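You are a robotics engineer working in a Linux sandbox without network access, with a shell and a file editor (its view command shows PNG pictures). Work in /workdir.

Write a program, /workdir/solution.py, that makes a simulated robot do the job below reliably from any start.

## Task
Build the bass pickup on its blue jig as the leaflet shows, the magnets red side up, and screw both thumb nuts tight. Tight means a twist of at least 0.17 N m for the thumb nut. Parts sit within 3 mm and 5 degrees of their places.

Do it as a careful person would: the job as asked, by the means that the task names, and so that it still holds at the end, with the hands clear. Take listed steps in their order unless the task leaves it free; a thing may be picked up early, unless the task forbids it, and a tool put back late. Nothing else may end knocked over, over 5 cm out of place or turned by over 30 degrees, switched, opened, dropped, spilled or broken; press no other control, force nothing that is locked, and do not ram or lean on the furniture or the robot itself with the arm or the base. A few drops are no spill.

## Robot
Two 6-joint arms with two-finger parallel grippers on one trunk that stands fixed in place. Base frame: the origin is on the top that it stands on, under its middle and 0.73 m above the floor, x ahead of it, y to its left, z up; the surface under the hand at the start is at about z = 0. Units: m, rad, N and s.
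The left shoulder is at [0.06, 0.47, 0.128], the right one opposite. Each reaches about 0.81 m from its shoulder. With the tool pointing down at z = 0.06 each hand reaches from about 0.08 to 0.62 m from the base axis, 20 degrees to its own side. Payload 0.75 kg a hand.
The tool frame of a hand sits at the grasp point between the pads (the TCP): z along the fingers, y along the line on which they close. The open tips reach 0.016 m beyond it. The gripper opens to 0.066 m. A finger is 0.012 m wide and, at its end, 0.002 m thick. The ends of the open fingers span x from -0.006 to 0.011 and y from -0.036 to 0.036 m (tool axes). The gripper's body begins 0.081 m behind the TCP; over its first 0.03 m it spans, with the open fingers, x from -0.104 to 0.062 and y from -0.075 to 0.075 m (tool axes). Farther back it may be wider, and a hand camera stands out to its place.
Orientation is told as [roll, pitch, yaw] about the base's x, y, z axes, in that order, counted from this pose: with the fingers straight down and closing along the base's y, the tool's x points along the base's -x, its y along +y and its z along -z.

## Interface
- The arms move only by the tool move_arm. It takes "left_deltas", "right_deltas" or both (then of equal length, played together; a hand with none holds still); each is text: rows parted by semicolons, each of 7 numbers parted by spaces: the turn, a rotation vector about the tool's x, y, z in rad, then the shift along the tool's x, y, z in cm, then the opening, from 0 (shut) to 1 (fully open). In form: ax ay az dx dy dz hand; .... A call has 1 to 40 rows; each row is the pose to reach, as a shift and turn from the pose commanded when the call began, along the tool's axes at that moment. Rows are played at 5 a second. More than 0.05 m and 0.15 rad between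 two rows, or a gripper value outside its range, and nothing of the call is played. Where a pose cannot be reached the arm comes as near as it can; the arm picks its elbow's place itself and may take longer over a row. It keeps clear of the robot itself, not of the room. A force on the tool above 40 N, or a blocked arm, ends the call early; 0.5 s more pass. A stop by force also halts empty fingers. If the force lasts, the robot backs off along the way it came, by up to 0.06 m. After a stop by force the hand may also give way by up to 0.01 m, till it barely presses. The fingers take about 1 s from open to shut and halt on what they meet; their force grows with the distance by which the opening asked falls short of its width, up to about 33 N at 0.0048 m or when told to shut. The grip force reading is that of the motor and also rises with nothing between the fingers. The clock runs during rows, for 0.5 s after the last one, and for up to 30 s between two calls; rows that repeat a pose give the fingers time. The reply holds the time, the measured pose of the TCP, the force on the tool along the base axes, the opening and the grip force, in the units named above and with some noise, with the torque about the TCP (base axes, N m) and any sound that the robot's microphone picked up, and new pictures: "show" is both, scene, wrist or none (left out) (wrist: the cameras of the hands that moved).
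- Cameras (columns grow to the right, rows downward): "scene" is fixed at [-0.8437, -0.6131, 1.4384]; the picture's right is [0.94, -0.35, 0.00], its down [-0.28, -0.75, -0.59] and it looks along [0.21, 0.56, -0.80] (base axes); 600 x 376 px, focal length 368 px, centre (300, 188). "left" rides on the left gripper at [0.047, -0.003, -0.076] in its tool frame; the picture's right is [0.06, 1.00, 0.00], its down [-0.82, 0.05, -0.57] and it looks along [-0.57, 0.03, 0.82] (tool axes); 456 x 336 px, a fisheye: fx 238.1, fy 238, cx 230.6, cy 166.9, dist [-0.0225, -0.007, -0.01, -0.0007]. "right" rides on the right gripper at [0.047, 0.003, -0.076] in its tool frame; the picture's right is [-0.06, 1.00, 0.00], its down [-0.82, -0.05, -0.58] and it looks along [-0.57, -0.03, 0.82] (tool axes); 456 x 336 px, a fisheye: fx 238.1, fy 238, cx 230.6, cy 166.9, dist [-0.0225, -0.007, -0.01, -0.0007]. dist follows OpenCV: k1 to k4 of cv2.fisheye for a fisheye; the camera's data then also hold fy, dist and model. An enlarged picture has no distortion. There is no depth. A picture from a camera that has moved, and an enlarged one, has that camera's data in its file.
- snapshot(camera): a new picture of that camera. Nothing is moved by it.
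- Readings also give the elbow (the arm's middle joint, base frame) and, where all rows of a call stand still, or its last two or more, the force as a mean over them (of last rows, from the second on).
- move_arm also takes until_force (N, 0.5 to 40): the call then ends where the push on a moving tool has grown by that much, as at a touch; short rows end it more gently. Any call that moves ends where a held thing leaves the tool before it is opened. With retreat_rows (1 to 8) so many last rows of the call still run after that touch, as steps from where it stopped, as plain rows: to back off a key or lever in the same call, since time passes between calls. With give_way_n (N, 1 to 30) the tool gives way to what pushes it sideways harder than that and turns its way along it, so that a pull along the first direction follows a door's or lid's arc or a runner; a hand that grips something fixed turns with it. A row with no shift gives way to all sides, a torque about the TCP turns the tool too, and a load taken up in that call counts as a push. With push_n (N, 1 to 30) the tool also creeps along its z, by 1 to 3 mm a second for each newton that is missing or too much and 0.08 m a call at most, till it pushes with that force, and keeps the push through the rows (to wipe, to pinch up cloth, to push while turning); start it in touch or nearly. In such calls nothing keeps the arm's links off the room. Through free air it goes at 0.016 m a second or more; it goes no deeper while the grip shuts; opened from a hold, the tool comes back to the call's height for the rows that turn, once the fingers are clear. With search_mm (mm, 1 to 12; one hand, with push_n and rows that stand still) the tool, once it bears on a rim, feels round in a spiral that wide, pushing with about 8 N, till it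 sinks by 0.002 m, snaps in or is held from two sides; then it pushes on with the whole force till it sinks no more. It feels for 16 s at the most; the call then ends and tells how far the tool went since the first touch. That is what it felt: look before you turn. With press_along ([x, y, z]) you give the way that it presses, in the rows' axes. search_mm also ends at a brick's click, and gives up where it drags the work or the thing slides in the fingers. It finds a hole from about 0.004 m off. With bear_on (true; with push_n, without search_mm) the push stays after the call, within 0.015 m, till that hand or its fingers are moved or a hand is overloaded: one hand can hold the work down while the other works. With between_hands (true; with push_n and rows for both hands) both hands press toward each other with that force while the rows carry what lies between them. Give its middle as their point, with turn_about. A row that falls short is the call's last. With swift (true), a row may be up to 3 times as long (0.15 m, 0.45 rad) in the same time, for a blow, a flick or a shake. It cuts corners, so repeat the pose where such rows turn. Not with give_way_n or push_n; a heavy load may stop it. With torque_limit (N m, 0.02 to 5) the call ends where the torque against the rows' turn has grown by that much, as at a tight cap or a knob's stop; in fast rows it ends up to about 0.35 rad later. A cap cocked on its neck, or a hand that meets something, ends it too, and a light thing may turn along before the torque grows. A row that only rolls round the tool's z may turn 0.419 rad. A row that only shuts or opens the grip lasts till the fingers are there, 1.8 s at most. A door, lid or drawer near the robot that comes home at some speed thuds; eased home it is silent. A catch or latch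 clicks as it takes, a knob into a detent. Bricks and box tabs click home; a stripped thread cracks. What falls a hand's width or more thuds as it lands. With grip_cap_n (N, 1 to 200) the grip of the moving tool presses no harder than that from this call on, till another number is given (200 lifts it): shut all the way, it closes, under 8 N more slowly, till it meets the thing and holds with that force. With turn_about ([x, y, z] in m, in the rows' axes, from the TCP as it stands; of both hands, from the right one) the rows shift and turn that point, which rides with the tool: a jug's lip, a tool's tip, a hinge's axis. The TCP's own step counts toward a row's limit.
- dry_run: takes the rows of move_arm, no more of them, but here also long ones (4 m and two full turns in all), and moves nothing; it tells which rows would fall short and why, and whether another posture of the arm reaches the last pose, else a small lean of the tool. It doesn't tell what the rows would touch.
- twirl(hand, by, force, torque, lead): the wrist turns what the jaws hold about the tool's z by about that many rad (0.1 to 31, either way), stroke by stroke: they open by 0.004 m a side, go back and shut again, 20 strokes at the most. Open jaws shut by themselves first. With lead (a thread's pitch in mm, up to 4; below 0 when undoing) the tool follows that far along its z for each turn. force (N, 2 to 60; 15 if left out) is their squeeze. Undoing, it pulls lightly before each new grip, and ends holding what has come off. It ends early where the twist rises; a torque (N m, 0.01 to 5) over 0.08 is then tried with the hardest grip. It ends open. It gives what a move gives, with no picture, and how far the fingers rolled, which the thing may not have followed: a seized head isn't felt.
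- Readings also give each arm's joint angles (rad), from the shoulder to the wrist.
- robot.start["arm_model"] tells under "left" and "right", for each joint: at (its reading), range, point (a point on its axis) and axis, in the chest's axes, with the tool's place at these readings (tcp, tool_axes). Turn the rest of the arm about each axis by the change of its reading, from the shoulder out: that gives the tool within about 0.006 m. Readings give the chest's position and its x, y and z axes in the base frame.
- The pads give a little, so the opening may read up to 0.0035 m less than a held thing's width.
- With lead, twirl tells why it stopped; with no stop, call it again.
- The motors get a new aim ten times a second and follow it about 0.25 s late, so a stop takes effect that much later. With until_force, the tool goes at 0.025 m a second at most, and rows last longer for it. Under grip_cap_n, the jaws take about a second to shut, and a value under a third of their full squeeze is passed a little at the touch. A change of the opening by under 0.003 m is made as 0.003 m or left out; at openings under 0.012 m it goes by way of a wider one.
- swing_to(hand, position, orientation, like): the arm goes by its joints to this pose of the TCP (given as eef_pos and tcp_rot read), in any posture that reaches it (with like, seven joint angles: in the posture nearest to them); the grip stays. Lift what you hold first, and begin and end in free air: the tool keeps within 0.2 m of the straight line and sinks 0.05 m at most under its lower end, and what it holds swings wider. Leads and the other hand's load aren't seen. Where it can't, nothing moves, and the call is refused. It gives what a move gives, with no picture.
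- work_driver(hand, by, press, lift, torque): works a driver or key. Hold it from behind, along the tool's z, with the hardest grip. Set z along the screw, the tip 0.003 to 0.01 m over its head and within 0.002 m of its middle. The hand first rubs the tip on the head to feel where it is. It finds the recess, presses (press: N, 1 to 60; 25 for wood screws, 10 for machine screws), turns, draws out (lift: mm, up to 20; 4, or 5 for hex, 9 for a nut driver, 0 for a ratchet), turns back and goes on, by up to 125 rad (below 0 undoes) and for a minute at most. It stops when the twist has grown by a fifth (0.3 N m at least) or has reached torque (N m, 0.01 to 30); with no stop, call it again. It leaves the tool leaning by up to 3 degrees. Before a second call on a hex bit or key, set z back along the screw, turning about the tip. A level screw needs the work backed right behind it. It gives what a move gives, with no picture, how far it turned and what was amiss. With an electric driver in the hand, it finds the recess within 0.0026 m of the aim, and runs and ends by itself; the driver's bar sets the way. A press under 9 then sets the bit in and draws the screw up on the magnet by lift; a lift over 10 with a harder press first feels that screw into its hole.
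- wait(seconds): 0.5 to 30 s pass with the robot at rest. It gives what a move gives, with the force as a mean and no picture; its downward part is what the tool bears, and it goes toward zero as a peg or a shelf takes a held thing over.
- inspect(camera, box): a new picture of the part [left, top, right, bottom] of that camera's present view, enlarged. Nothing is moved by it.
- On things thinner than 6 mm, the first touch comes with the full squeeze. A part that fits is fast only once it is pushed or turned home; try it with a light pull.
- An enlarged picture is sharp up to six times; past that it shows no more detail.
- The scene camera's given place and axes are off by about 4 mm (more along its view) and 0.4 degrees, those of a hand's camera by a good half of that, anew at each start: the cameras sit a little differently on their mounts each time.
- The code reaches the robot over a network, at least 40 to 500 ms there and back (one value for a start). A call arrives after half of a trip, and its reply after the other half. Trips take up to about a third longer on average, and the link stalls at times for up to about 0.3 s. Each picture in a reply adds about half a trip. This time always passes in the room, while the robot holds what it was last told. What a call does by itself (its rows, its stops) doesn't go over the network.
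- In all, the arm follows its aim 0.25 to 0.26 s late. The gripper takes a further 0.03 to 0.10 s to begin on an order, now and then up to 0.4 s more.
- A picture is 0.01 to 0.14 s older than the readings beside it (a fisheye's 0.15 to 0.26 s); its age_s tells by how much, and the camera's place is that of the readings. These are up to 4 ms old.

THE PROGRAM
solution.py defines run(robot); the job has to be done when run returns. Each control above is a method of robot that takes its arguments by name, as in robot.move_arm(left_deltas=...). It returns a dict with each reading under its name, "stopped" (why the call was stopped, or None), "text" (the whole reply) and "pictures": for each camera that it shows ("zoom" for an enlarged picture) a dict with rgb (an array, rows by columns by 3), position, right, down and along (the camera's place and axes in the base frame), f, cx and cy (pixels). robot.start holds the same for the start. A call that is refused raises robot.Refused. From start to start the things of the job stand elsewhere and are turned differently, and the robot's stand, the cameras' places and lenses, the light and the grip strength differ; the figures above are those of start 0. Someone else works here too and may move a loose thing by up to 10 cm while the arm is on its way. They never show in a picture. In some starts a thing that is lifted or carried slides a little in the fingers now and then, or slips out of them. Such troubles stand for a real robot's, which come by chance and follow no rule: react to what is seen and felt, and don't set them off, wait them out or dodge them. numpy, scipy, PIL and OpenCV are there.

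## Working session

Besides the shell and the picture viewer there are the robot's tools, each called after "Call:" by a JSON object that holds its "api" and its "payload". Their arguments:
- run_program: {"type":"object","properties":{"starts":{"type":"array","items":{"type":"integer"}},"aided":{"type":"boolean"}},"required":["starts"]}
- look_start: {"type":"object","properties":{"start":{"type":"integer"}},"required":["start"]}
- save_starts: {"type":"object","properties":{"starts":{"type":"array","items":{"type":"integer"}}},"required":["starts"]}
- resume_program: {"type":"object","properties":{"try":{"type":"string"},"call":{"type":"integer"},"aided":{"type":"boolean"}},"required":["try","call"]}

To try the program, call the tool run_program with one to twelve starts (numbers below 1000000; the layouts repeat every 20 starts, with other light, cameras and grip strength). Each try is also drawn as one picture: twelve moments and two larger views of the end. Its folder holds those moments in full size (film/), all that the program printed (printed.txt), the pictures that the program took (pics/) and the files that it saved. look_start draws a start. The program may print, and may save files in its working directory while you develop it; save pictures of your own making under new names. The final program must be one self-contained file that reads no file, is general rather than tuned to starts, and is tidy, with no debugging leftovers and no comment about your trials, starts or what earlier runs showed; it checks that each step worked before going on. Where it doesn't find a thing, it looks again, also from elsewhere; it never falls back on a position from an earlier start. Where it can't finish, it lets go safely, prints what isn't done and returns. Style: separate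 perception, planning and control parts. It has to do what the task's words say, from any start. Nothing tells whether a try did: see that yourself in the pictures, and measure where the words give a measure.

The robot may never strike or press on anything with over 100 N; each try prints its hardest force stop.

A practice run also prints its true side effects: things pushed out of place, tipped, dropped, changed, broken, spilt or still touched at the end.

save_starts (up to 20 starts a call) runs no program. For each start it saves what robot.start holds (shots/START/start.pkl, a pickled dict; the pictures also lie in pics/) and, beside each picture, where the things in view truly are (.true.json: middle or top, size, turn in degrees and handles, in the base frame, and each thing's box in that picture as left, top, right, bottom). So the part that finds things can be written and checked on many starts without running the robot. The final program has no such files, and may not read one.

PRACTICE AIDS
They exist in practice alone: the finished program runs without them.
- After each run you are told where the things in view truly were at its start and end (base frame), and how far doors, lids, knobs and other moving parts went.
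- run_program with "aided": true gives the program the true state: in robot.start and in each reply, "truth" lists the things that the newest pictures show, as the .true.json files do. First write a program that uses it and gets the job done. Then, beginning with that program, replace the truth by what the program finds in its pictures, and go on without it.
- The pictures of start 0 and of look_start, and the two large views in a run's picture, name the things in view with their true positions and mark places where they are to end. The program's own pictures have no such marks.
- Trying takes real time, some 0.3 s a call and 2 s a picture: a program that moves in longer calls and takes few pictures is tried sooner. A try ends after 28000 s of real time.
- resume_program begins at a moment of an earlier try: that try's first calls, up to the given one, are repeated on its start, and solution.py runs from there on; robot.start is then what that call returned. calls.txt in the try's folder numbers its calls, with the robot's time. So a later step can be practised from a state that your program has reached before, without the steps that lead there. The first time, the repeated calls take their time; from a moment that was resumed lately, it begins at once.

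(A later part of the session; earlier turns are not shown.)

```bash
cd /workdir; cat src/70_job*
```

```text
# ======================================================================================
# The job
# ======================================================================================

class Fitting:
    """A held part on its way into its seat. Heights count from where it is to sit."""

    ABOVE = 3 * MM      # how high over its guide the part is lined up

    def __init__(self, arm, scout, move):
        self.arm, self.scout, self.move, self.seat = arm, scout, move, move.seat
        self.jig = scout.bench.jig
        self.offset = inverse(self.jig) @ move.place.pose
        self.aside = self.seat.aside if move.place.drop else 0.0
        self.leeway = 1.2 * MM      # how far off its guide a part may be dropped; it grows with each try

    def look(self, *spans):
        """Measures the part and its seat, more widely while one is unclear; tells whether the seat showed."""
        for span in spans:
            jig, self.arm.load = self.scout.sight_fit(self.arm, self.seat, self.jig, span)
            self.jig = jig.pose
            if min(jig.score, self.arm.load.score) > Scout.SURE:
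                break
        return jig.score > Scout.CLEAR

    def tool_at(self, height, aside=0.0):
        return self.jig @ shift(0, aside, height) @ self.offset @ inverse(self.arm.load.pose)

    def part_on_jig(self):
        return inverse(self.jig) @ self.arm.tool @ self.arm.load.pose

    def height(self):
        return self.part_on_jig()[2, 3] - self.offset[2, 3]

    def feet(self):
        """The points that enter first, in the part's frame."""
        shape = self.seat.shape
        half = 0.0 if shape.is_round else 0.85 * shape.corners[:, 0].max()
        underside = shape.middle + self.offset[2, :3] * (shape.lowest(np.eye(4)) - shape.middle[2])
        return underside + [(-half, 0, 0), (half, 0, 0)]

    def miss(self):
        """How far the part's worse end is beside its guide."""
        return np.hypot(*(carry(self.part_on_jig(), self.feet()) - carry(self.offset, self.feet()))[:, :2].T).max()

    def lowest_height(self):
        """The height at which the part is home or the fingers can follow no farther."""
        planned = self.move.place.drop + (self.offset @ self.move.grasp.tool)[2, 3]
        return max(self.seat.thread, planned - (self.offset @ inverse(self.arm.load.pose))[2, 3])

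    def is_down(self):
        say("  in", self.height() * 1e3, self.lowest_height() * 1e3, self.miss() * 1e3)  # dev
        return self.height() < self.lowest_height() + 1.5 * MM

    def end_heights(self):
        return (carry(self.part_on_jig(), self.feet()) - carry(self.offset, self.feet()))[:, 2]

    def has_entered(self):
        """Whether both of the part's ends are in their guides."""
        return self.end_heights().max() < self.seat.entry - 2 * MM

    def sits(self):
        """Whether the lowered part is in its guide: not beside it, and not hung up by one end."""
        if self.seat.shape.is_round:
            return self.miss() < 7.5 * MM
        self.look(5 * MM)
        say("  sits", self.miss() * 1e3, self.end_heights() * 1e3, self.part_on_jig()[2, 0] / DEG)  # dev
        return self.miss() < 3.5 * MM and abs(self.part_on_jig()[2, 0]) < 4.5 * DEG

    def line_up(self):
        """Brings the part just above its guide, so that the shoulder alone can lower it in; tells whether it is there."""
        arm, entry = self.arm, self.seat.entry
        if self.end_heights().min() < entry - 1 * MM:
            arm.straight(raised(arm.tool, entry + self.ABOVE - self.end_heights().min()), 5 * MM)
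        arm.straight(self.tool_at(entry + self.ABOVE + 1 * MM, self.aside), 5 * MM, free=self.height() > entry)
        self.look(1.5 * MM, 5 * MM)
        q = arm.linkage.joints_for(self.tool_at(entry))
        if q is not None:
            above = arm.linkage.true_tool(q + arm.shoulder_turn(self.ABOVE))
            foot = carry(arm.load.pose, self.feet().mean(axis=0))
            arm.settle(above, foot, 0.7 * MM, 1.8 * MM, 0.45 * MM / self.seat.shape.radius, 7)
        return self.miss() < (1.3 if self.aside else 2.0) * MM and self.height() < entry + self.ABOVE + 4 * MM

    def lower(self):
        """Lowers the part, feeling for the way where it is held up; tells whether it went in."""
        arm = self.arm
        arm.dip(self.height() - max(self.lowest_height() - 2 * MM, self.seat.entry - 5 * MM))
        for _ in range(6):
            before = self.height()
            if not self.is_down():
                arm.straight(raised(arm.tool, -min(12 * MM, before - self.lowest_height() + 5 * MM)), 4 * MM)
            if not self.is_down() and self.height() > before - 7 * MM:
                arm.feel_in(-self.jig[:3, 2], 3 * MM, 5)
                if not self.is_down():
                    self.look(5 * MM)
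                    if not self.has_entered() or self.height() > before - 1 * MM:
                        return False
            if self.is_down():
                return self.sits()
        return False

    def lower_beside(self):
        """Lowers the part till a finger almost touches its neighbour; tells whether it will drop in from there."""
        for _ in range(3):
            excess = self.height() - self.lowest_height()
            if abs(excess) > 0.9 * MM:
                self.arm.dip(excess)
        self.look(1.5 * MM, 5 * MM)
        self.leeway += 0.08 * MM
        return self.is_down() and self.height() > self.lowest_height() - 2.5 * MM and self.miss() < self.leeway

    def set_in(self):
        """One try at getting the part into its guide."""
        return self.line_up() and (self.lower_beside() if self.aside else self.lower())

    def let_go(self):
        if self.aside:
            self.arm.let_go(self.move.grasp.width + 3 * MM, pressing=False)
        else:
            self.arm.let_go(self.move.place.opening)


class Screwing:
    """A thumb nut on its stud, run down in long strokes of the wrist and tightened in short ones."""

    OPENING = 36 * MM
    DEPTH = 8 * MM      # how far the fingers reach down the nut's head
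    SNUG = 0.08         # N m
    # Torque limit (N m) and pace (rad a row) of the tightening strokes. Fingers that slip pass on more at a higher pace.
    STROKES = ((0.24, 0.2), (0.24, 0.2), (0.24, 0.25), (0.24, 0.3), (0.22, 0.3), (0.21, 0.35), (0.2, 0.4), (0.19, 0.4))

    def __init__(self, crew, scout, fitting):
        self.crew, self.scout, self.arm = crew, scout, fitting.arm
        self.seat_height = carry(fitting.jig, fitting.seat.offset[:3, 3])[2]
        self.nut = level(fitting.jig @ shift(z=fitting.seat.thread) @ fitting.seat.offset)
        self.arm.load = None
        self.found = self.snug = self.tight = False
        self.posture = None

    def screw_down(self):
        """Takes the nut as far as it goes; on a second call the hand first comes back to it."""
        if self.posture is not None:
            self.crew.travel(self.arm, self.posture, self.OPENING)
        self.snug = self.snug or self._run_down()
        self.tight = self.snug and self._tighten()
        self.arm.let_go(self.OPENING)
        self.posture = self.arm.q

    def _take_hold(self, roll_back, offset):
        """Lets go, turns the hand back and grips the nut anew, so far off the wrist's axis."""
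        arm = self.arm
        (arm.let_go if arm.tool[2, 2] > -np.cos(7 * DEG) else arm.relax)(self.OPENING)
        arm.roll(-roll_back, 0.4)
        for _ in range(3):
            self.nut = self.scout.sight_nut(arm, self.nut)
            target = (shift(*self.nut[:3, 3]) @ rot_z(heading(arm.tool) + np.pi) @ pose(TOOL_DOWN)
                      @ shift(-offset, 0, self.DEPTH - FINGERTIP[2]))
            if gap(arm.tool, target) > 10 * MM:
                arm.straight(raised(target, self.DEPTH + 5 * MM), 7 * MM, free=True)
                arm.straight(target, 5 * MM, free=True)
                continue
            arm.settle(target, FINGERTIP, 0.9 * MM, 1.1 * MM, 0.2, 4)
            arm.grip(0)
            self.found = arm.holds(TWIRLING_GRASP.width)
            if self.found:
                break
            arm.grip(self.OPENING)
        return self.found

    def _run_down(self):
        """Turns the nut till it bears on the cover; where it binds early, it is turned back first."""
        arm = self.arm
        for _ in range(14):
            if not self._take_hold(2 * np.pi, 0.4 * MM):
                return False
            if not arm.roll(2 * np.pi, 0.35, torque_limit=self.SNUG):
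                stopped_by_torque = arm.met_torque()
                arm.ease()
                if stopped_by_torque and self.nut[2, 3] - self.seat_height < 3 * MM:
                    return True
                arm.roll(-np.pi, 0.35)
        return False

    def _tighten(self):
        """Twists the nut, held near the middle of the pads, till the wrist has met the torque twice."""
        arm, met = self.arm, 0
        for limit, pace in self.STROKES:
            if met == 2 or not self._take_hold(1.1, 2.3 * MM):
                break
            q0 = arm.q[5]  # dev
            arm.roll(0.9, pace, torque_limit=limit)
            say("  TWIST", limit, arm.met_torque(), (arm.q[5] - q0) / DEG, arm.reply[arm.side + "_wrist_torque"][2], arm.reply[arm.side + "_grip_force"], nut_yaws())  # dev
            met += arm.met_torque()
            arm.ease()
        return met > 0


class Builder:
    """Fills the seats in the leaflet's order, checking each step and trying anew where one fails."""

    ATTEMPTS = 14       # moves and searches for one seat
    MOST_ATTEMPTS = 45  # and for all of them

    def __init__(self, robot):
        self.crew = Crew(robot)
        self.bench, self.planner = self.crew.bench, self.crew.planner
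        self.scout = Scout(self.crew)
        self.move = None
        self.screwings = []

    def prepare(self):
        self.scout.calibrate()
        self.scout.survey([FRAME, COVER, PLATE, COIL, MAGNET, NUT, POLE])

    def empty_seats(self):
        return [seat for seat in SEATS if seat not in self.bench.built]

    def assemble(self):
        attempts = Counter()
        while self.empty_seats():
            seat = self.empty_seats()[0]
            checkpoint(self)  # dev
            if attempts[seat] == self.ATTEMPTS or attempts.total() == self.MOST_ATTEMPTS:
                raise Failure("the %s did not go in" % seat.shape.name)
            self.planner.unrest = 0.1 * attempts[seat]
            attempts[seat] += 1
            try:
                self._work_on(seat)
            except Exception as trouble:    # a refused call or a fit gone wrong is one more failed attempt
                print("A step for the %s failed: %r" % (seat.shape.name, trouble))
                say(_tb.format_exc())  # dev
            self._empty_hands()
            wanted = {seat.shape for seat in self.empty_seats()}
            self.bench.loose = [part for part in self.bench.loose if part.shape in wanted]

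    def retighten(self):
        """Goes over the nuts again, since tightening the second one eases the first."""
        for screwing in self.screwings:
            if screwing is self.screwings[0] or not screwing.tight:
                screwing.screw_down()
        if not all(screwing.tight for screwing in self.screwings):
            raise Failure("a thumb nut could not be shown to be tight")

    def finish(self):
        self._empty_hands()
        for arm in self.crew.arms.values():
            self.crew.park(arm)

    def _work_on(self, seat):
        """Moves a part into the seat or nearer to it; where none can be taken, looks again."""
        parts = self.scout.candidates(seat.shape)
        for part in parts:
            self.move = move = self.planner.plan(part, seat)
            if move:
                say("MOVE", seat.shape.name, SEATS.index(seat), part.middle * 1e3, describe(self, move))  # dev
                arm = self.crew.arms[move.linkage]
                if self._pick(arm, part):
                    return self._build_in(arm) if move.seat else self._set_down(arm, move.place)
                return None
        say("  NO PLAN", [(part.middle * 1e3, tilt(part.pose) / DEG) for part in parts])  # dev
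        return self.scout.look_again(parts[0]) if parts else None

    # ---- taking and putting down ----

    def _pick(self, arm, part):
        """Looks at the part from close by, takes it and lifts it."""
        shape, grasp, pick = part.shape, self.move.grasp, self.move.pick
        if not self.crew.travel(arm, arm.linkage.joints_for(pick.pose @ grasp.tool @ shift(z=-STANDOFF)), pick.opening):
            return False
        found = self.scout.sight_part(arm, part, pick.pose)
        if found is None:
            self.scout.look_again(part)
            return False
        part.pose, part.score = self.bench.grounded(shape, found.pose), found.score
        change = difference(pick.pose, part.pose)
        if np.linalg.norm(change[:3]) > 6 * MM or np.linalg.norm(change[3:]) > 8 * DEG:
            return False
        if not self._close_on(arm, found.pose @ grasp.tool, 0.1 if shape.is_round else 0.02):
            self.scout.doubt(part)
            return False
        self.bench.loose.remove(part)
        arm.load = Thing(shape, inverse(grasp.tool))
        arm.straight(raised(arm.tool, self.bench.lift_for(part)), 7 * MM)
        return self._still_holds(arm)

    def _close_on(self, arm, target, yaw_tolerance):
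        """Takes the fingers to the target and shuts them; they draw back unless they hold the part."""
        skimming = self.move.grasp in SKIMMING_GRASPS
        target = raised(target, 2 * MM * skimming)
        above = target @ shift(z=-7 * MM)
        if arm.straight(above, free=True):
            arm.settle(above, FINGERTIP, 1.2 * MM, 2 * MM, yaw_tolerance, 4)
        if not arm.is_pressing() and arm.straight(target, 5 * MM):
            arm.settle(target, FINGERTIP, 0.9 * MM, 0.7 * MM, yaw_tolerance, 5)
        if tip_gap(arm.tool, target) > 2.5 * MM:
            self.planner.blocked += [target] * arm.is_pressing()
        else:
            if skimming:
                arm.dip(4.5 * MM)
            arm.grip(0)
            say("  gripped", arm.width * 1e3, arm.reply[arm.side + "_grip_force"], difference(target, arm.tool) * 1e3)  # dev
            if arm.holds(self.move.grasp.width):
                return True
            arm.grip(self.move.pick.opening)
        arm.straight(target @ shift(z=-STANDOFF))
        return False

    def _still_holds(self, arm):
        """Whether the part is still in the hand; if not, it is looked for below."""
        if arm.holds(self.move.grasp.width):
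            return True
        say("  LOST", arm.width * 1e3)  # dev
        shape, arm.load = arm.load.shape, None
        self.scout.search_around(shape, carry(arm.tool, FINGERTIP), 0.11, self.bench.safe_height())
        return False

    def _carry(self, arm, tool):
        for _ in range(3):
            arrived = self.crew.travel(arm, arm.linkage.joints_for(tool))
            if not self._still_holds(arm):
                return False
            if arrived:
                break
        return True

    def _set_down(self, arm, stance):
        """Stands the held part on the bench."""
        shape = arm.load.shape
        if not self._carry(arm, raised(stance.pose @ self.move.grasp.tool, 12 * MM)):
            return
        view = arm.look_at(carry(arm.tool @ arm.load.pose, shape.corners), 8 * MM)
        held = self.scout.sight_held(view, arm.load, 5 * MM, []).pose
        show(view, self.scout.last_held)  # dev
        above = raised(stance.pose @ inverse(held), 4 * MM)
        arm.straight(above, 5 * MM, free=True)
        arm.settle(above, held[:3, 3], 3 * MM, 1.5 * MM, 0.1, 3)
        for _ in range(4):
            height = arm.tool[2, 3]
            arm.dip(2.5 * MM)
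            if height - arm.tool[2, 3] < 1.2 * MM and shape.lowest(arm.tool @ held) < shape.lowest(stance.pose) + 2.5 * MM:
                break
        say("  set down", (arm.tool @ held)[:3, 3] * 1e3, stance.pose[:3, 3] * 1e3)  # dev
        self.bench.loose.append(Thing(shape, self.bench.grounded(shape, at_rest(shape, arm.tool @ held))))
        arm.let_go(stance.opening)

    def _empty_hands(self):
        """Puts a part that is still held back where it was taken."""
        for arm in self.crew.arms.values():
            if arm.load:
                arm.straight(raised(arm.tool, self.bench.lift_for(Thing(arm.load.shape, arm.tool @ arm.load.pose))), 5 * MM)
                self._set_down(arm, self.move.pick)

    # ---- building in ----

    def _build_in(self, arm):
        """Carries the held part to its seat, sets it in and checks that it sits there."""
        seat, fitting = self.move.seat, Fitting(arm, self.scout, self.move)
        for searched in (False, True):
            if not self._carry(arm, fitting.tool_at(seat.entry + HOVER, fitting.aside)):
                return
            if fitting.look(5 * MM, 10 * MM) or searched:
                break
            self.scout.find_jig(arm)
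            fitting.jig = self.bench.jig
        for _ in range(12 if fitting.aside else 7):
            went_in = fitting.set_in()
            if not self._still_holds(arm):
                return
            if went_in:
                self.bench.place_jig(fitting.jig)
                self.bench.built.append(seat)
                return self._screw_on(fitting) if seat.thread else self._leave_in(fitting)

    def _leave_in(self, fitting):
        """Lets the part go and checks it; after the last of its kind, checks them all."""
        fitting.let_go()
        kind = [seat for seat in SEATS if seat.shape is fitting.seat.shape]
        complete = all(seat in self.bench.built for seat in kind)
        self.scout.check(fitting.arm, kind if complete else [fitting.seat], fitting.jig)

    def _screw_on(self, fitting):
        screwing = Screwing(self.crew, self.scout, fitting)
        screwing.screw_down()
        if screwing.found or screwing.snug:
            self.screwings.append(screwing)
        else:
            self.bench.built.remove(fitting.seat)
            self.scout.search_around(NUT, screwing.nut[:3, 3], 0.09, self.bench.safe_height())


def run(robot):
    builder = Builder(robot)
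    try:
        builder.prepare()
        builder.assemble()
        builder.retighten()
    except (Failure, robot.Refused) as trouble:
        left_out = ", ".join(seat.shape.name for seat in builder.empty_seats()) or "nothing"
        print("Not finished: %s. Not built in: %s." % (trouble, left_out))
    builder.finish()
```

```bash
cd /workdir; cat src/50_arm.py; cat dev/harness.py; cat build.py
```

```text
# ======================================================================================
# Control
# ======================================================================================

class Arm:
    """Moves one soft arm to true poses, working against the friction in its joints.

    A joint comes to rest anywhere in a band around its aim, and slips by some millirad once it
    is pulled beyond that band. So each move leads the joints by their friction.
    """

    LAG = np.array([6.0, 11.5, 7.0, 2.5, 2.5, 4.0]) * 1e-3          # how far a moving joint trails, rad
    LEAST_SLIP = np.array([1.5, 2.0, 2.0, 2.5, 2.5, 2.5]) * 1e-3    # the shortest step that it makes
    SCATTER = np.array([1.5, 2.2, 2.2, 2.0, 2.5, 2.2]) * 1e-3       # by how much a step goes astray
    MOST_BIAS = 0.06
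    SHOULDER = np.eye(6)[1]
    FULL_WIDTH = 0.066

    def __init__(self, robot, side):
        self.robot, self.side = robot, side
        self.linkage = Linkage(robot.start, side)
        self.lens = Lens(robot.start["pictures"][side])
        self.opening = 1.0
        self.load = None        # the part in the hand, in the tool's frame
        self.read(robot.start)
        self.rebase()

    def read(self, reply):
        """Joins the coarse angle readings with the fine position reading."""
        side = self.side
        rotation = Rotation.from_euler("xyz", reply[side + "_tcp_rot"]).as_matrix() @ TOOL_DOWN
        rough = np.array(reply[side + "_joint angles"])[Linkage.JOINTS]
        m, jacobian = self.linkage.forward(rough)
        miss = np.r_[reply[side + "_eef_pos"] - m[:3, 3], rotvec_of(pose(rotation) @ inverse(m))]
        weighted = jacobian.T * np.repeat([225.0, 1.0], 3)
        self.q = rough + np.linalg.solve(weighted @ jacobian + np.eye(6), weighted @ miss)
        self.width = reply[side + "_gripper_width"]
        self.reply = reply

    @property
    def tool(self):
        return self.linkage.true_tool(self.q)

    def photograph(self, box=None):
        """A picture from the hand camera, enlarged to the box if one is given."""
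        if box is None:
            picture = self.robot.snapshot(camera=self.side)["pictures"][self.side]
        else:
            picture = self.robot.inspect(camera=self.side, box=[int(edge) for edge in box])["pictures"]["zoom"]
        return View(picture, self.linkage, self.q.copy(), self.width)

    def look_at(self, points, margin):
        """An enlarged picture of these points and a margin around them."""
        seen = carry(inverse(self.linkage.true_camera(self.q)), points)
        pixels = self.lens.pixels(seen)
        half = np.maximum(np.ptp(pixels, axis=0) / 2 + margin * self.lens.focal / np.linalg.norm(seen, axis=1).mean(), 30)
        middle = np.clip((pixels.min(axis=0) + pixels.max(axis=0)) / 2, 0, self.lens.size)
        return self.photograph(np.r_[np.maximum(middle - half, 0), np.minimum(middle + half, self.lens.size)])

    def _command_for(self, q):
        return self.linkage.forward(q - self.linkage.droop(q) - self.bias)[0]

    def rebase(self):
        """Takes the present posture for the one commanded."""
        self.bias = np.zeros(6)
        self.aim = self.q.copy()
        self.sent = self._command_for(self.q)

    def play(self, path, width=None, free=False, **options):
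        """Sends joint postures as rows; tells whether they were played to the end.

        free: the arm touches nothing, so that where it ends shows how the motors' aim has drifted.
        """
        if width is not None:
            self.opening = float(np.clip(width / self.FULL_WIDTH, 0, 1))
        before = expected = self.q
        lead_in = int(np.abs(path[0] - self.aim).max() / 0.15 + gap(self.sent, self._command_for(path[0])) / 0.045)
        path = list(np.linspace(self.aim, path[0], lead_in + 2)[1:-1]) + list(path)
        for q in path:
            expected = np.clip(expected, q - self.LAG, q + self.LAG)
        while len(path):
            turned = np.abs(np.array(path[:40]) - self.aim)[:, [0, 3, 4, 5]].sum(axis=1)
            count = max(1, int(np.argmax(np.r_[turned > 2.8, True])))
            part, path = path[:count], path[count:]
            if not self._send([difference(self.sent, self._command_for(q)) for q in part], part[-1], options):
                return False
        if free:
            self._learn_drift(self.q - before, expected - before)
        return True

    def _send(self, steps, aim, options):
        rows = "; ".join(" ".join("%.5f" % v for v in (*step[3:], *step[:3] * 100, self.opening)) for step in steps)
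        self.read(self.robot.move_arm(**{self.side + "_deltas": rows}, **options))
        if self.reply["stopped"] or any("out of reach" in key for key in self.reply):
            say("   STOP", str(self.reply["stopped"]).replace("; the commanded pose is now the measured one", "").replace("stopped in ", ""), [k for k in self.reply if "reach" in k])  # dev
            self.rebase()
            return False
        self.aim, self.sent = np.array(aim), self.sent @ nudge(steps[-1])
        return True

    def _learn_drift(self, moved, expected):
        surprise = moved - expected
        pulled, slipped = np.abs(expected) > 1e-3, np.abs(moved) > np.maximum(1.3e-3, 0.3 * np.minimum(np.abs(expected), 0.01))
        at_odds = 1e-3 * (pulled > slipped) + 0.5 * self.LAG * (slipped > pulled)
        drift = 0.6 * surprise * (pulled | slipped) + np.sign(surprise) * at_odds
        drift = np.clip(self.bias + drift, -self.MOST_BIAS, self.MOST_BIAS) - self.bias
        self.bias += drift
        self.aim += drift

    def _spaced(self, postures, step):
        """Postures along the given ones, at most a step apart, easing in and out."""
        dense = np.vstack([np.linspace(a, b, 8, endpoint=False) for a, b in zip(postures, postures[1:])] + [postures[-1]])
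        tools = [self.linkage.forward(q)[0] for q in dense]
        effort = np.cumsum([0] + [max(gap(a, b) / step, np.linalg.norm(difference(a, b)[3:]) / 0.12, 1e-9)
                                  for a, b in zip(tools, tools[1:])])
        count = int(np.ceil(effort[-1])) + 1
        pace = np.minimum(1.0, 0.5 * np.minimum(np.arange(count) + 1, count - np.arange(count)))
        marks = np.cumsum(pace) / pace.sum() * effort[-1]
        return [np.array([np.interp(mark, effort, dense[:, j]) for j in range(6)]) for mark in marks]

    def follow(self, postures, step, width=None, **options):
        """Goes through the postures, leading each joint by its friction."""
        path = self._spaced([self.q] + list(postures), step)
        way, led = np.zeros(6), []
        for before, q in zip([self.q] + path, path):
            way = np.where(np.abs(q - before) > 3e-4, np.sign(q - before), way)
            led.append(q + way * self.LAG)
        return self.play(led + [led[-1], path[-1]], width, **options)

    def straight(self, target, step=0.012, width=None, **options):
        """Takes the tool along a straight line to the target."""
        start = self.tool
        swing = difference(start, target)[3:]
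        postures = [self.linkage.joints_for(pose((start @ turn(share * swing))[:3, :3], place))
                    for count in [2 + int(gap(start, target) / 0.02)]
                    for share, place in zip(np.linspace(0, 1, count), np.linspace(start[:3, 3], target[:3, 3], count))][1:]
        return all(q is not None for q in postures) and self.follow(postures, step, width, **options)

    def settle(self, target, point, aside, height, yaw=0.012, rounds=8):
        """Nudges joints till a point that rides with the tool is within the tolerances of its place."""
        tolerances = np.array([aside, aside, height, 0.018, 0.018, yaw])
        hopeless = gap(self.tool @ shift(*point), target @ shift(*point)) + 3.5 * MM
        for remaining in range(rounds, -1, -1):
            tool = self.tool
            miss = np.r_[carry(target, point) - carry(tool, point), rotvec_of(target @ inverse(tool))] / tolerances
            there = np.hypot(*miss[:2]) < 1 and (np.abs(miss[2:]) < (1, 1.5, 1.5, 1)).all()
            if there or not remaining or self.is_pressing() or np.linalg.norm((miss * tolerances)[:3]) > hopeless:
                break
            slopes = self.linkage.forward(self.q)[1]
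            slopes[:3] += np.cross(slopes[3:].T, tool[:3, :3] @ point).T
            need = self._best_slip(slopes / tolerances[:, None], miss)
            before, way = self.q.copy(), np.sign(need)
            if not self.play([before + need + way * self.LAG] * 3 + [before + need], free=True):
                return False
            SLIPS.append((need, self.bias.copy(), self.q - before))  # dev
        say("   settle", rounds - remaining, there, miss * tolerances * 1e3)  # dev
        return there

    def _best_slip(self, slopes, wanted):
        """Steps for the few joints that make good the most of a miss, given that each step goes astray."""
        def option(joints):
            steps = np.zeros(6)
            steps[joints] = np.linalg.lstsq(slopes[:, joints], wanted, rcond=1e-3)[0]
            steps = np.sign(steps) * np.maximum(np.abs(steps), self.LEAST_SLIP)
            return np.sum((slopes @ steps - wanted) ** 2) + np.sum((slopes * self.SCATTER)[:, joints] ** 2), steps

        subsets = (list(joints) for size in range(1, 7) for joints in itertools.combinations(range(6), size))
        return min(map(option, subsets), key=lambda pair: pair[0])[1]

    def shoulder_turn(self, height):
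        """The turn of the shoulder alone that raises the tool by this height."""
        return self.SHOULDER * height / self.linkage.forward(self.q)[1][2, 1]

    def dip(self, depth):
        """Lowers the tool a little by the shoulder alone, which leaves the other joints where they stick."""
        start, step = np.where(self.SHOULDER, self.q, self.aim), self.shoulder_turn(-depth)
        lead = self.SHOULDER * self.LAG * np.sign(step)
        return self.play([start + lead + share * step for share in (0.2, 0.4, 0.6, 0.8, 1, 1)] + [start + step])

    def feel_in(self, down, radius, push):
        """Lets the arm bear down and feel round for the hole, then eases it."""
        along = [float(v) for v in down @ self.tool[:3, :3]]
        unstopped = self.play([self.aim] * 2, push_n=push, search_mm=radius / MM, press_along=along)
        say("   felt", [np.array(v) * 1e3 for k, v in self.reply.items() if "first touch" in k], np.array(self.reply[self.side + "_ft_force"]), self.width * 1e3)  # dev
        if unstopped:
            self.ease()

    def ease(self):
        """Ends a push that has stayed after its call, by sending the arm to where it is."""
        self.rebase()
        angles = Rotation.from_matrix(self.sent[:3, :3] @ TOOL_DOWN).as_euler("xyz")
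        try:
            self.read(self.robot.swing_to(hand=self.side, position=self.sent[:3, 3].tolist(), orientation=angles.tolist(),
                                          like=list(self.reply[self.side + "_joint angles"])))
            say("   eased", (self.q - self.aim) * 1e3, self.reply["stopped"])  # dev
        except self.robot.Refused:
            say("   REFUSED", str(_sys.exc_info()[1]))  # dev
            self.play([self.q + self.shoulder_turn(12 * MM)] * 2)
            self.rebase()

    def relax(self, width):
        """Stops pressing on whatever holds the arm up, and opens the fingers."""
        self.play([self.q] * 2)
        self.grip(width)

    def roll(self, angle, step, **options):
        """Turns the hand alone about the fingers' axis, at most to its joint's end; tells whether nothing stopped it."""
        aim, sign = self.aim.copy(), self.linkage.signs[5]
        aim[5] = np.clip(aim[5] + sign * angle, *self.linkage.limits[5] + (0.1, -0.1))
        angle = sign * (aim[5] - self.aim[5])
        return self._send(np.linspace(0, angle, 2 + int(abs(angle) / step))[1:, None] * np.eye(6)[5], aim, options)

    def is_pressing(self):
        """Whether the hand has come down on something."""
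        return self.reply[self.side + "_ft_force"][2] > 7 or "force on the tool" in (self.reply["stopped"] or "")

    def met_torque(self):
        return "torque" in (self.reply["stopped"] or "")

    def grip(self, width):
        """Opens or shuts the fingers with the arm at rest."""
        self.play([self.aim] * 2, width)

    def let_go(self, width, pressing=True):
        """Opens the fingers to this width and draws them back."""
        (self.relax if pressing else self.grip)(width)
        self.load = None
        self.straight(self.tool @ shift(z=-STANDOFF), 7 * MM)

    def holds(self, width):
        return width - 4.5 * MM < self.width < width + 2 * MM


class Crew:
    """Both arms. Only one at a time works over the bench; the other waits at its side."""

    def __init__(self, robot):
        self.arms = {arm.linkage: arm for arm in (Arm(robot, "left"), Arm(robot, "right"))}
        self.bench = Bench()
        self.planner = Planner(self.bench, list(self.arms))
        self.out = set(self.arms.values())

    def arm_for(self, place):
        return min(self.arms.values(), key=lambda arm: np.linalg.norm(arm.linkage.shoulder - place))

    def park(self, arm):
        if arm in self.out:
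            rest = shift(*arm.linkage.shoulder[:2] * (1, 0.85) + (0.24, 0), 0.2) @ pose(TOOL_DOWN)
            if self._go(arm, arm.linkage.joints_for(rest), arm.FULL_WIDTH):
                self.out.remove(arm)

    def travel(self, arm, q, width=None):
        """Takes the arm to a posture, over everything that stands about; an empty hand opens to the width."""
        for other in self.out - {arm}:
            self.park(other)
        self.out.add(arm)
        return q is not None and self._go(arm, q, width)

    def _go(self, arm, q, width):
        route = self.planner.route(arm.linkage, arm.q, q, arm.load)
        width = None if arm.load else width
        if width is not None and width > arm.width + 3 * MM and len(route) > 1 and arm.tool[2, 3] < self.bench.safe_height():
            arm.follow(route[:1], 0.035)
            route = route[1:]
        return arm.follow(route, 0.035, width, free=True)
# ---------------- dev harness (not part of the final program) ----------------
import pickle as _pk, time as _time, traceback as _tb, io as _io, sys as _sys, os as _os, base64 as _b64, zlib as _zl
SLIPS = []; SHOWN = []
import faulthandler as _fh, signal as _sg, resource as _rs
_T0 = _time.time(); LIMIT = 3300
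def _bark(*a): raise Halt('WATCHDOG')
def _dog(t):
    _fh.dump_traceback_later(t + 100, exit=True, file=_OUT)
    try: _sg.signal(_sg.SIGALRM, _bark); _sg.alarm(t)
    except ValueError: pass
    if _time.time() - _T0 > LIMIT: _bark()
class Rec:
    """Records every call and reply."""
    def __init__(s, robot):
        s._r = robot; s.start = robot.start; s.Refused = robot.Refused; s.file = open('log.pkl', 'wb'); s.last = robot.start; s.truth = robot.start.get('truth'); s.n = 0; s.t = 0
    def __getattr__(s, name):
        f = getattr(s._r, name)
        def call(**kw):
            _dog(900); r = f(**kw); _dog(900); s.n += 1; s.t = r.get('time', s.t)
            s.put(name, kw, r)
            if 'left_eef_pos' in r: s.last = r
            if r.get('truth'): s.truth = r['truth']
            return r
        return call
    def put(s, *e): _pk.dump(e, s.file); s.file.flush()
_OUT = None; REC = None
def _fmt(a):
    if isinstance(a, (float, np.floating)): return '%.2f' % a
    if isinstance(a, np.ndarray): return '[' + ' '.join('%.1f' % v for v in a.ravel()) + ']'
    if isinstance(a, (list, tuple)): return '(' + ' '.join(_fmt(v) for v in a) + ')'
    return str(a)
def say(*a):
    if REC is None: print(*map(_fmt, a)); return
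    print('[%d %.0fs]' % (REC.n, REC.t), *map(_fmt, a), file=_OUT); _OUT.flush()
SHAPES = {s.name: s for s in (JIG, HOLDER, PLATE, FRAME, MAGNET, COIL, POLE, COVER, NUT)}
def show(view, *found):
    """Saves the view with the fitted edges drawn on it, and what is needed to fit it again."""
    if REC is None: return
    im = np.ascontiguousarray(view.rgb.copy())
    for c, f in zip([(0, 255, 0), (255, 0, 255), (0, 255, 255)], found):
        if f is None: continue
        keep = view.others; view.others = [o for o in keep if o.shape is not f.shape or gap(o.pose, f.pose) > 0.004]
        for p in view.pixels(carry(f.pose, view.edges_of(f.shape, f.pose)[:, :3])).round().astype(int): im[p[1], p[0]] = c
        view.others = keep
    im = np.ascontiguousarray(im[::-1, ::-1]); cv2.putText(im, '%d %s' % (REC.n, ' '.join('%.2f' % f.score for f in found if f)), (3, 12), 0, 0.42, (0, 255, 0), 1)
    _os.makedirs('o', exist_ok=True); cv2.imwrite('o/%04d.png' % REC.n, im[..., ::-1])
    SHOWN.append(dict(n=REC.n, errors=view.linkage.errors, others=[(o.shape.name, o.pose) for o in view.others], found=[(f.shape.name, f.pose) for f in found if f]))
def describe(b, m):
    t0, t1 = m.pick.pose @ m.grasp.tool, m.place.pose @ m.grasp.tool
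    return [b.crew.arms[m.linkage].side, 'seat' if m.seat else 'SPOT', 'cost', m.cost, 'lean', (np.pi - tilt(t0)) / DEG, (np.pi - tilt(t1)) / DEG, 'open', m.pick.opening * 1e3, 'drop', m.place.drop * 1e3, t1[:3, 3] * 1e3]
def state_of(b):
    T = lambda ts: [(t.shape.name, t.pose, t.score) for t in ts]
    return dict(arms=[dict(errors=a.linkage.errors, bias=a.bias, aim=a.aim, sent=a.sent, opening=a.opening, out=a in b.crew.out) for a in b.crew.arms.values()],
                jig=b.bench.jig, board=b.bench.board, fixed=T(b.bench.fixed), loose=T(b.bench.loose), built=[SEATS.index(q) for q in b.bench.built], spots=b.bench.free_spots)
def restore(b, st, reply=None):
    T = lambda ts: [Thing(SHAPES[n], *m) for n, *m in ts]
    for a, d in zip(b.crew.arms.values(), st['arms']):
        a.linkage.errors, a.bias, a.aim, a.sent, a.opening = d['errors'], d['bias'].copy(), d['aim'].copy(), d['sent'], d['opening']
        if not d['out']: b.crew.out.discard(a)
        if reply is not None: a.read(reply)
    b.bench.board = st.get('board', st['jig']); b.bench.jig, b.bench.fixed, b.bench.loose, b.bench.built, b.bench.free_spots = st['jig'], T(st['fixed']), T(st['loose']), (SEATS[:st['built']] if isinstance(st['built'], int) else [SEATS[k] for k in st['built']]), st['spots']
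TRIES = 16; RESUME = None; LAST = 18; BODY = None; STATES = {}
class Halt(BaseException): pass
def nut_yaws(): return [(t['yaw'], round(t['centre'][1] * 1e3)) for t in (REC.truth or []) if t['name'] == 'thumb nut' and t['centre'][2] > 0.05]
def checkpoint(b):
    if REC is None: return
    STATES[REC.n] = dict(state_of(b), reply={k: v for k, v in REC.last.items() if k != 'pictures'}); say('=== STATE', len(b.bench.built), 'real', round(_time.time() - _T0))
    _pk.dump(STATES, open('states.pkl', 'wb')); _pk.dump((SLIPS, SHOWN), open('extra.pkl', 'wb'))
    if len(b.bench.built) >= LAST: raise Failure('LAST')
def _body(robot):
    Builder.ATTEMPTS = TRIES
    if RESUME:
        start, n, st = _pk.loads(_zl.decompress(_b64.b64decode(RESUME))); reply = robot.start
        if 'left_eef_pos' not in reply: reply = st['reply']
        robot.start = start; robot.n = n; robot.put('start', {}, start); robot.put('resume', dict(n=n), reply); robot.last = reply; b = Builder(robot); restore(b, st, reply)
    else:
        robot.put('start', {}, robot.start); b = Builder(robot)
    try:
        if not RESUME: b.prepare()
        if BODY: return BODY(b)
        b.assemble(); checkpoint(b); b.retighten()
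    except Failure as failure:
        say('FAILURE', failure); print('Not finished:', failure)
    b.finish()
def run(robot):
    global _OUT, REC, _T0
    _T0 = _time.time()
    _OUT = open('dev.txt', 'w'); REC = Rec(robot); t = _time.time(); _dog(900)
    try: _body(REC)
    except BaseException: say(_tb.format_exc()); print(_tb.format_exc()[-300:])
    _sg.alarm(0); say('real %.0f s, cpu %.0f s, %d MB' % (_time.time() - t, _time.process_time(), _rs.getrusage(0).ru_maxrss / 1024))
    _pk.dump((SLIPS, SHOWN), open('extra.pkl', 'wb')); _pk.dump(STATES, open('states.pkl', 'wb'))
"""build.py final | build.py [last=N] [resume=RUN:CALL] [extra.py]"""
import sys,glob,re,pickle,base64,zlib
src=''.join(open(f).read() for f in sorted(glob.glob('/workdir/src/*.py')))
har=open('/workdir/dev/harness.py').read()
open('/workdir/dev/sol.py','w').write(src+'\n\n'+har)
if sys.argv[1:]==['final']:
    out=''.join(l for l in src.splitlines(True) if not l.rstrip().endswith('# dev'))
else:
    out=src+'\n\n'+har
    for a in sys.argv[1:]:
        if a.startswith('last='): out+='\nLAST = %d\n'%int(a[5:])
        elif a.startswith('limit='): out+='\nLIMIT = %d\n'%int(a[6:])
        elif a.startswith('tries='): out+='\nTRIES = %d\n'%int(a[6:])
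        elif a.startswith('resume='):
            run,n=a[7:].split(':');d=min(glob.glob('/workdir/runs/'+run+'*'),key=len)
            e=pickle.load(open(d+'/log.pkl','rb'));start=dict((e[0] if isinstance(e,list) else e)[2]);st=pickle.load(open(d+'/states.pkl','rb'))[int(n)]
            start['pictures']={k:dict(p,rgb=p['rgb']*0) for k,p in start['pictures'].items()}
            out+='\nRESUME = %r\n'%base64.b64encode(zlib.compress(pickle.dumps((start,int(n),st))))
        else: out+='\n\n'+open(a).read()
open('/workdir/solution.py','w').write(out)
```

```bash
cd /workdir; for s in 69 64 61 66; do echo "== $s"; grep -h "TWIST" runs/026_start$s/dev.txt | cut -c1-150 | head -40; done; ls runs/026_start69 | head -20; grep -n "def sight_nut" -A22 src/60_scout.py
```

```text
== 69
[623 1202s]   TWIST 0.24 False -50.60 0.16 20.80 ()
[632 1214s]   TWIST 0.24 False -50.88 0.17 20.80 ()
[640 1224s]   TWIST 0.24 False -50.60 0.18 21.60 ()
[648 1233s]   TWIST 0.24 False -51.13 0.12 21.10 ()
[658 1246s]   TWIST 0.22 False -51.00 0.12 21.70 ()
[666 1256s]   TWIST 0.21 False -50.96 0.10 21.30 ()
[674 1266s]   TWIST 0.20 False -51.26 0.14 21.10 ()
[685 1280s]   TWIST 0.19 False -51.07 0.09 21.30 ()
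[775 1439s]   TWIST 0.24 False 50.97 0.15 21.60 ()
[783 1450s]   TWIST 0.24 False 50.93 0.14 20.80 ()
[792 1461s]   TWIST 0.24 False 50.39 0.24 20.70 ()
[801 1472s]   TWIST 0.24 False 50.73 0.13 20.70 ()
[810 1482s]   TWIST 0.22 False 50.66 0.17 20.70 ()
[819 1493s]   TWIST 0.21 False 50.64 0.18 21.00 ()
[827 1502s]   TWIST 0.20 False 51.09 0.06 21.30 ()
[835 1511s]   TWIST 0.19 False 50.98 0.16 21.20 ()
[852 1539s]   TWIST 0.24 False -50.60 0.17 21.20 ()
[860 1549s]   TWIST 0.24 False -51.09 0.10 20.90 ()
[868 1559s]   TWIST 0.24 False -50.73 0.14 21.30 ()
[877 1570s]   TWIST 0.24 False -50.45 0.13 21.00 ()
[885 1580s]   TWIST 0.22 False -50.94 0.13 21.00 ()
[893 1589s]   TWIST 0.21 False -50.64 0.19 21.10 ()
[903 1601s]   TWIST 0.20 False -51.02 0.19 21.50 ()
[912 1612s]   TWIST 0.19 False -51.13 0.20 20.90 ()
[928 1637s]   TWIST 0.24 False 50.88 0.15 20.90 ()
[936 1647s]   TWIST 0.24 False 50.85 0.14 20.90 ()
[944 1656s]   TWIST 0.24 False 50.92 0.14 20.80 ()
[952 1666s]   TWIST 0.24 False 50.92 0.09 20.70 ()
[963 1680s]   TWIST 0.22 False 50.54 0.11 21.50 ()
[972 1691s]   TWIST 0.21 False 50.61 0.19 20.90 ()
[980 1700s]   TWIST 0.20 False 50.77 0.13 20.80 ()
[988 1709s]   TWIST 0.19 False 50.92 0.16 21.10 ()
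== 64
[546 1120s]   TWIST 0.24 False -51.03 0.23 25.40 ()
[557 1134s]   TWIST 0.24 False -51.13 0.10 26.40 ()
[565 1144s]   TWIST 0.24 False -51.02 0.10 25.80 ()
[575 1157s]   TWIST 0.24 False -50.79 0.04 26.50 ()
[583 1167s]   TWIST 0.22 False -50.87 0.07 26.00 ()
[593 1179s]   TWIST 0.21 False -50.73 0.05 26.10 ()
[603 1192s]   TWIST 0.20 False -50.82 0.03 26.40 ()
[611 1202s]   TWIST 0.19 False -50.97 0.07 25.70 ()
[696 1365s]   TWIST 0.24 False 50.85 0.12 25.90 ()
[704 1376s]   TWIST 0.24 False 50.83 0.09 25.70 ()
[712 1386s]   TWIST 0.24 False 50.79 0.20 25.80 ()
[721 1398s]   TWIST 0.24 False 51.21 0.07 25.90 ()
[729 1408s]   TWIST 0.22 False 50.83 0.07 26.20 ()
[737 1418s]   TWIST 0.21 False 50.99 0.03 25.90 ()
[746 1430s]   TWIST 0.20 False 50.99 0.24 26.00 ()
[755 1441s]   TWIST 0.19 True 17.95 -0.06 25.40 ()
[770 1468s]   TWIST 0.24 False -50.91 0.05 26.40 ()
[778 1478s]   TWIST 0.24 False -50.92 0.09 26.10 ()
[786 1488s]   TWIST 0.24 False -50.95 0.05 25.90 ()
[794 1498s]   TWIST 0.24 False -50.81 0.07 26.20 ()
[802 1508s]   TWIST 0.22 False -51.27 0.09 26.20 ()
[812 1521s]   TWIST 0.21 False -50.88 0.08 25.70 ()
[821 1532s]   TWIST 0.20 False -50.79 0.07 26.50 ()
[830 1544s]   TWIST 0.19 False -50.43 0.07 25.80 ()
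== 61
[799 1636s]   TWIST 0.24 False -50.53 0.19 32.90 ()
[807 1646s]   TWIST 0.24 True -46.66 -0.06 32.90 ()
[815 1654s]   TWIST 0.24 True -20.43 -0.06 33.40 ()
[896 1802s]   TWIST 0.24 True 35.35 -0.16 33.00 ()
[904 1812s]   TWIST 0.24 False 50.72 0.20 33.20 ()
[915 1824s]   TWIST 0.24 True 29.26 -0.19 33.10 ()
[931 1847s]   TWIST 0.24 True -13.99 -0.17 32.80 ()
[939 1855s]   TWIST 0.24 True -17.60 -0.13 33.30 ()
== 66
[674 1519s]   TWIST 0.24 False -50.88 0.16 33.00 ()
[682 1532s]   TWIST 0.24 True -40.40 -0.02 33.30 ()
[692 1547s]   TWIST 0.24 True -15.28 -0.09 32.30 ()
[777 1726s]   TWIST 0.24 True 36.55 -0.25 32.80 ()
[785 1739s]   TWIST 0.24 True 42.09 -0.22 33.00 ()
[801 1768s]   TWIST 0.24 True -17.03 -0.27 32.70 ()
[809 1780s]   TWIST 0.24 True -20.17 -0.18 33.40 ()
calls.txt
dev.txt
extra.pkl
film
film.png
log.pkl
o
pics
printed.txt
solution.py
states.pkl
314:    def sight_nut(self, arm, m):
315-        """The nut on its stud; it keeps the pose that it was last seen at if it does not show."""
316-        view = arm.look_at(carry(m, NUT.corners), 8 * MM)
317-        view.others = [thing for thing in self.bench.stack() if thing.shape is not NUT]
318-        spread = spread_at(m, 2 * MM, 3 * MM, 0.01, 0.015)
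319-        found = max((acquire(view, NUT, raised(m, rise * MM), 3 * MM, spread=spread) for rise in (1, -1.5)), key=Sighting.support)
320-        say("  nut", round(found.score, 2), found.count, (found.pose - m)[:3, 3] * 1e3, "in tool", (inverse(arm.tool) @ found.pose)[:3, 3] * 1e3); show(view, found)  # dev
321-        return level(found.pose) if found.score > self.LIKELY else m
322-
323-    # ---- checks of what has been built ----
324-
325-    def check(self, arm, seats, jig):
326-        """Checks that the seats hold their parts, from more sides where in doubt. A seat that does not
327-        counts as empty again, and its part is looked for."""
328-        seen = {seat: [] for seat in seats}
329-        for yaw in (None, 0.0, 1.57, -1.57, 0.8):
330-            if yaw is not None:
331-                middle = carry(jig, np.mean([seat.offset[:3, 3] for seat in seats], axis=0))
332-                self.crew.travel(arm, self.planner.viewpoint(arm.linkage, middle, 0.15, yaw), arm.FULL_WIDTH)
333-            view = arm.look_at(np.vstack([self._surroundings(seat, jig) for seat in seats]), 6 * MM)
334-            for seat in seats:
335-                seen[seat].append(self._sight_seated(view, seat, jig))
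336-            seats = [seat for seat in seats if not self._bear_out(seen[seat], seat)]
```

```bash
cd /workdir; grep -n "SEATS" src/*.py | grep -v "# dev" | cut -c1-170; grep -n "^SEATS" -B12 -A12 src/10_parts.py | cut -c1-170; grep -n "FINGERTIP =\|TWIRLING_GRASP =" -A1 src/*.py; grep -n "=== STATE\|real " runs/026_start69/dev.txt | cut -c1-80 | head -30; cat dev/ed.py
```

```text
src/10_parts.py:331:SEATS = leaflet_order()
src/60_scout.py:210:        return (sum(seat.shape is shape and seat not in self.bench.built for seat in SEATS)
src/70_job.py:218:        return [seat for seat in SEATS if seat not in self.bench.built]
src/70_job.py:379:        kind = [seat for seat in SEATS if seat.shape is fitting.seat.shape]
319-
320-def leaflet_order():
321-    plate = Seat(PLATE, shift(z=1.4 * MM), STUD_TOP, 18 * MM)
322-    frame = Seat(FRAME, shift(z=10.5 * MM), STUD_TOP - 2.5 * MM, 18 * MM)
323-    magnets = [Seat(MAGNET, shift(x, 0, 10.5 * MM), 8 * MM, 2.5 * MM, frame) for x in (-SLOT_X, SLOT_X)]
324-    coils = [Seat(COIL, shift(0, y, 24.5 * MM), 4 * MM, 0.5 * MM, frame, aside=0.3 * y) for y in (ROW_Y, -ROW_Y)]
325-    poles = [Seat(POLE, coil.offset @ shift(x, 0, 3 * MM), 22 * MM, 8 * MM, coil) for x in POLE_X for coil in coils]
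326-    cover = Seat(COVER, shift(z=26.5 * MM), STUD_TOP - 10.5 * MM, 15 * MM)
327-    nuts = [Seat(NUT, shift(x, 0, 39 * MM), STUD_TOP - 13 * MM, 0, thread=5.5 * MM) for x in (-STUD_X, STUD_X)]
328-    return [plate, frame, *magnets, *coils, *poles, cover, *nuts]
329-
330-
331:SEATS = leaflet_order()
src/10_parts.py:269:FINGERTIP = np.array([3.55, 0, 16.0]) * MM      # midway between the fingers' ends, in the tool frame
src/10_parts.py-270-
--
src/40_plan.py:115:TWIRLING_GRASP = pinches(0, 23.6, (0, 0, -4.75), 3.25, offset=0, leans=[0])[0]
src/40_plan.py-116-
32:[92 198s] === STATE 0 real 801
39:[102 252s] === STATE 0 real 889
67:[174 400s] === STATE 1 real 1176
89:[197 436s] === STATE 2 real 1226
95:[210 466s] === STATE 2 real 1264
114:[235 511s] === STATE 3 real 1324
144:[261 547s] === STATE 4 real 1385
163:[282 582s] === STATE 5 real 1436
181:[302 611s] === STATE 6 real 1488
197:[322 648s] === STATE 7 real 1542
216:[351 707s] === STATE 8 real 1634
232:[376 751s] === STATE 9 real 1714
248:[397 788s] === STATE 10 real 1783
264:[419 827s] === STATE 11 real 1849
280:[445 877s] === STATE 12 real 1930
299:[468 914s] === STATE 13 real 2012
337:[495 965s] === STATE 14 real 2096
359:[522 1016s] === STATE 15 real 2185
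368:[539 1049s] === STATE 15 real 2227
430:[689 1285s] === STATE 16 real 3181
492:[839 1517s] === STATE 17 real 4306
560:[993 1720s] real 4800 s, cpu 208 s, 275 MB
def sub(f,a,b):
    f='/workdir/src/'+f.replace('.py','')+'.py' if '/' not in f else f
    s=open(f).read(); assert s.count(a)==1,(f,a[:60],s.count(a)); open(f,'w').write(s.replace(a,b))
def between(f,a,b,new):
    """replace from the start of a up to (not including) b"""
    f='/workdir/src/'+f.replace('.py','')+'.py'
    s=open(f).read(); assert s.count(a)==1,(f,a,s.count(a)); i=s.index(a); j=s.index(b,i) if b else len(s); open(f,'w').write(s[:i]+new+s[j:])
```

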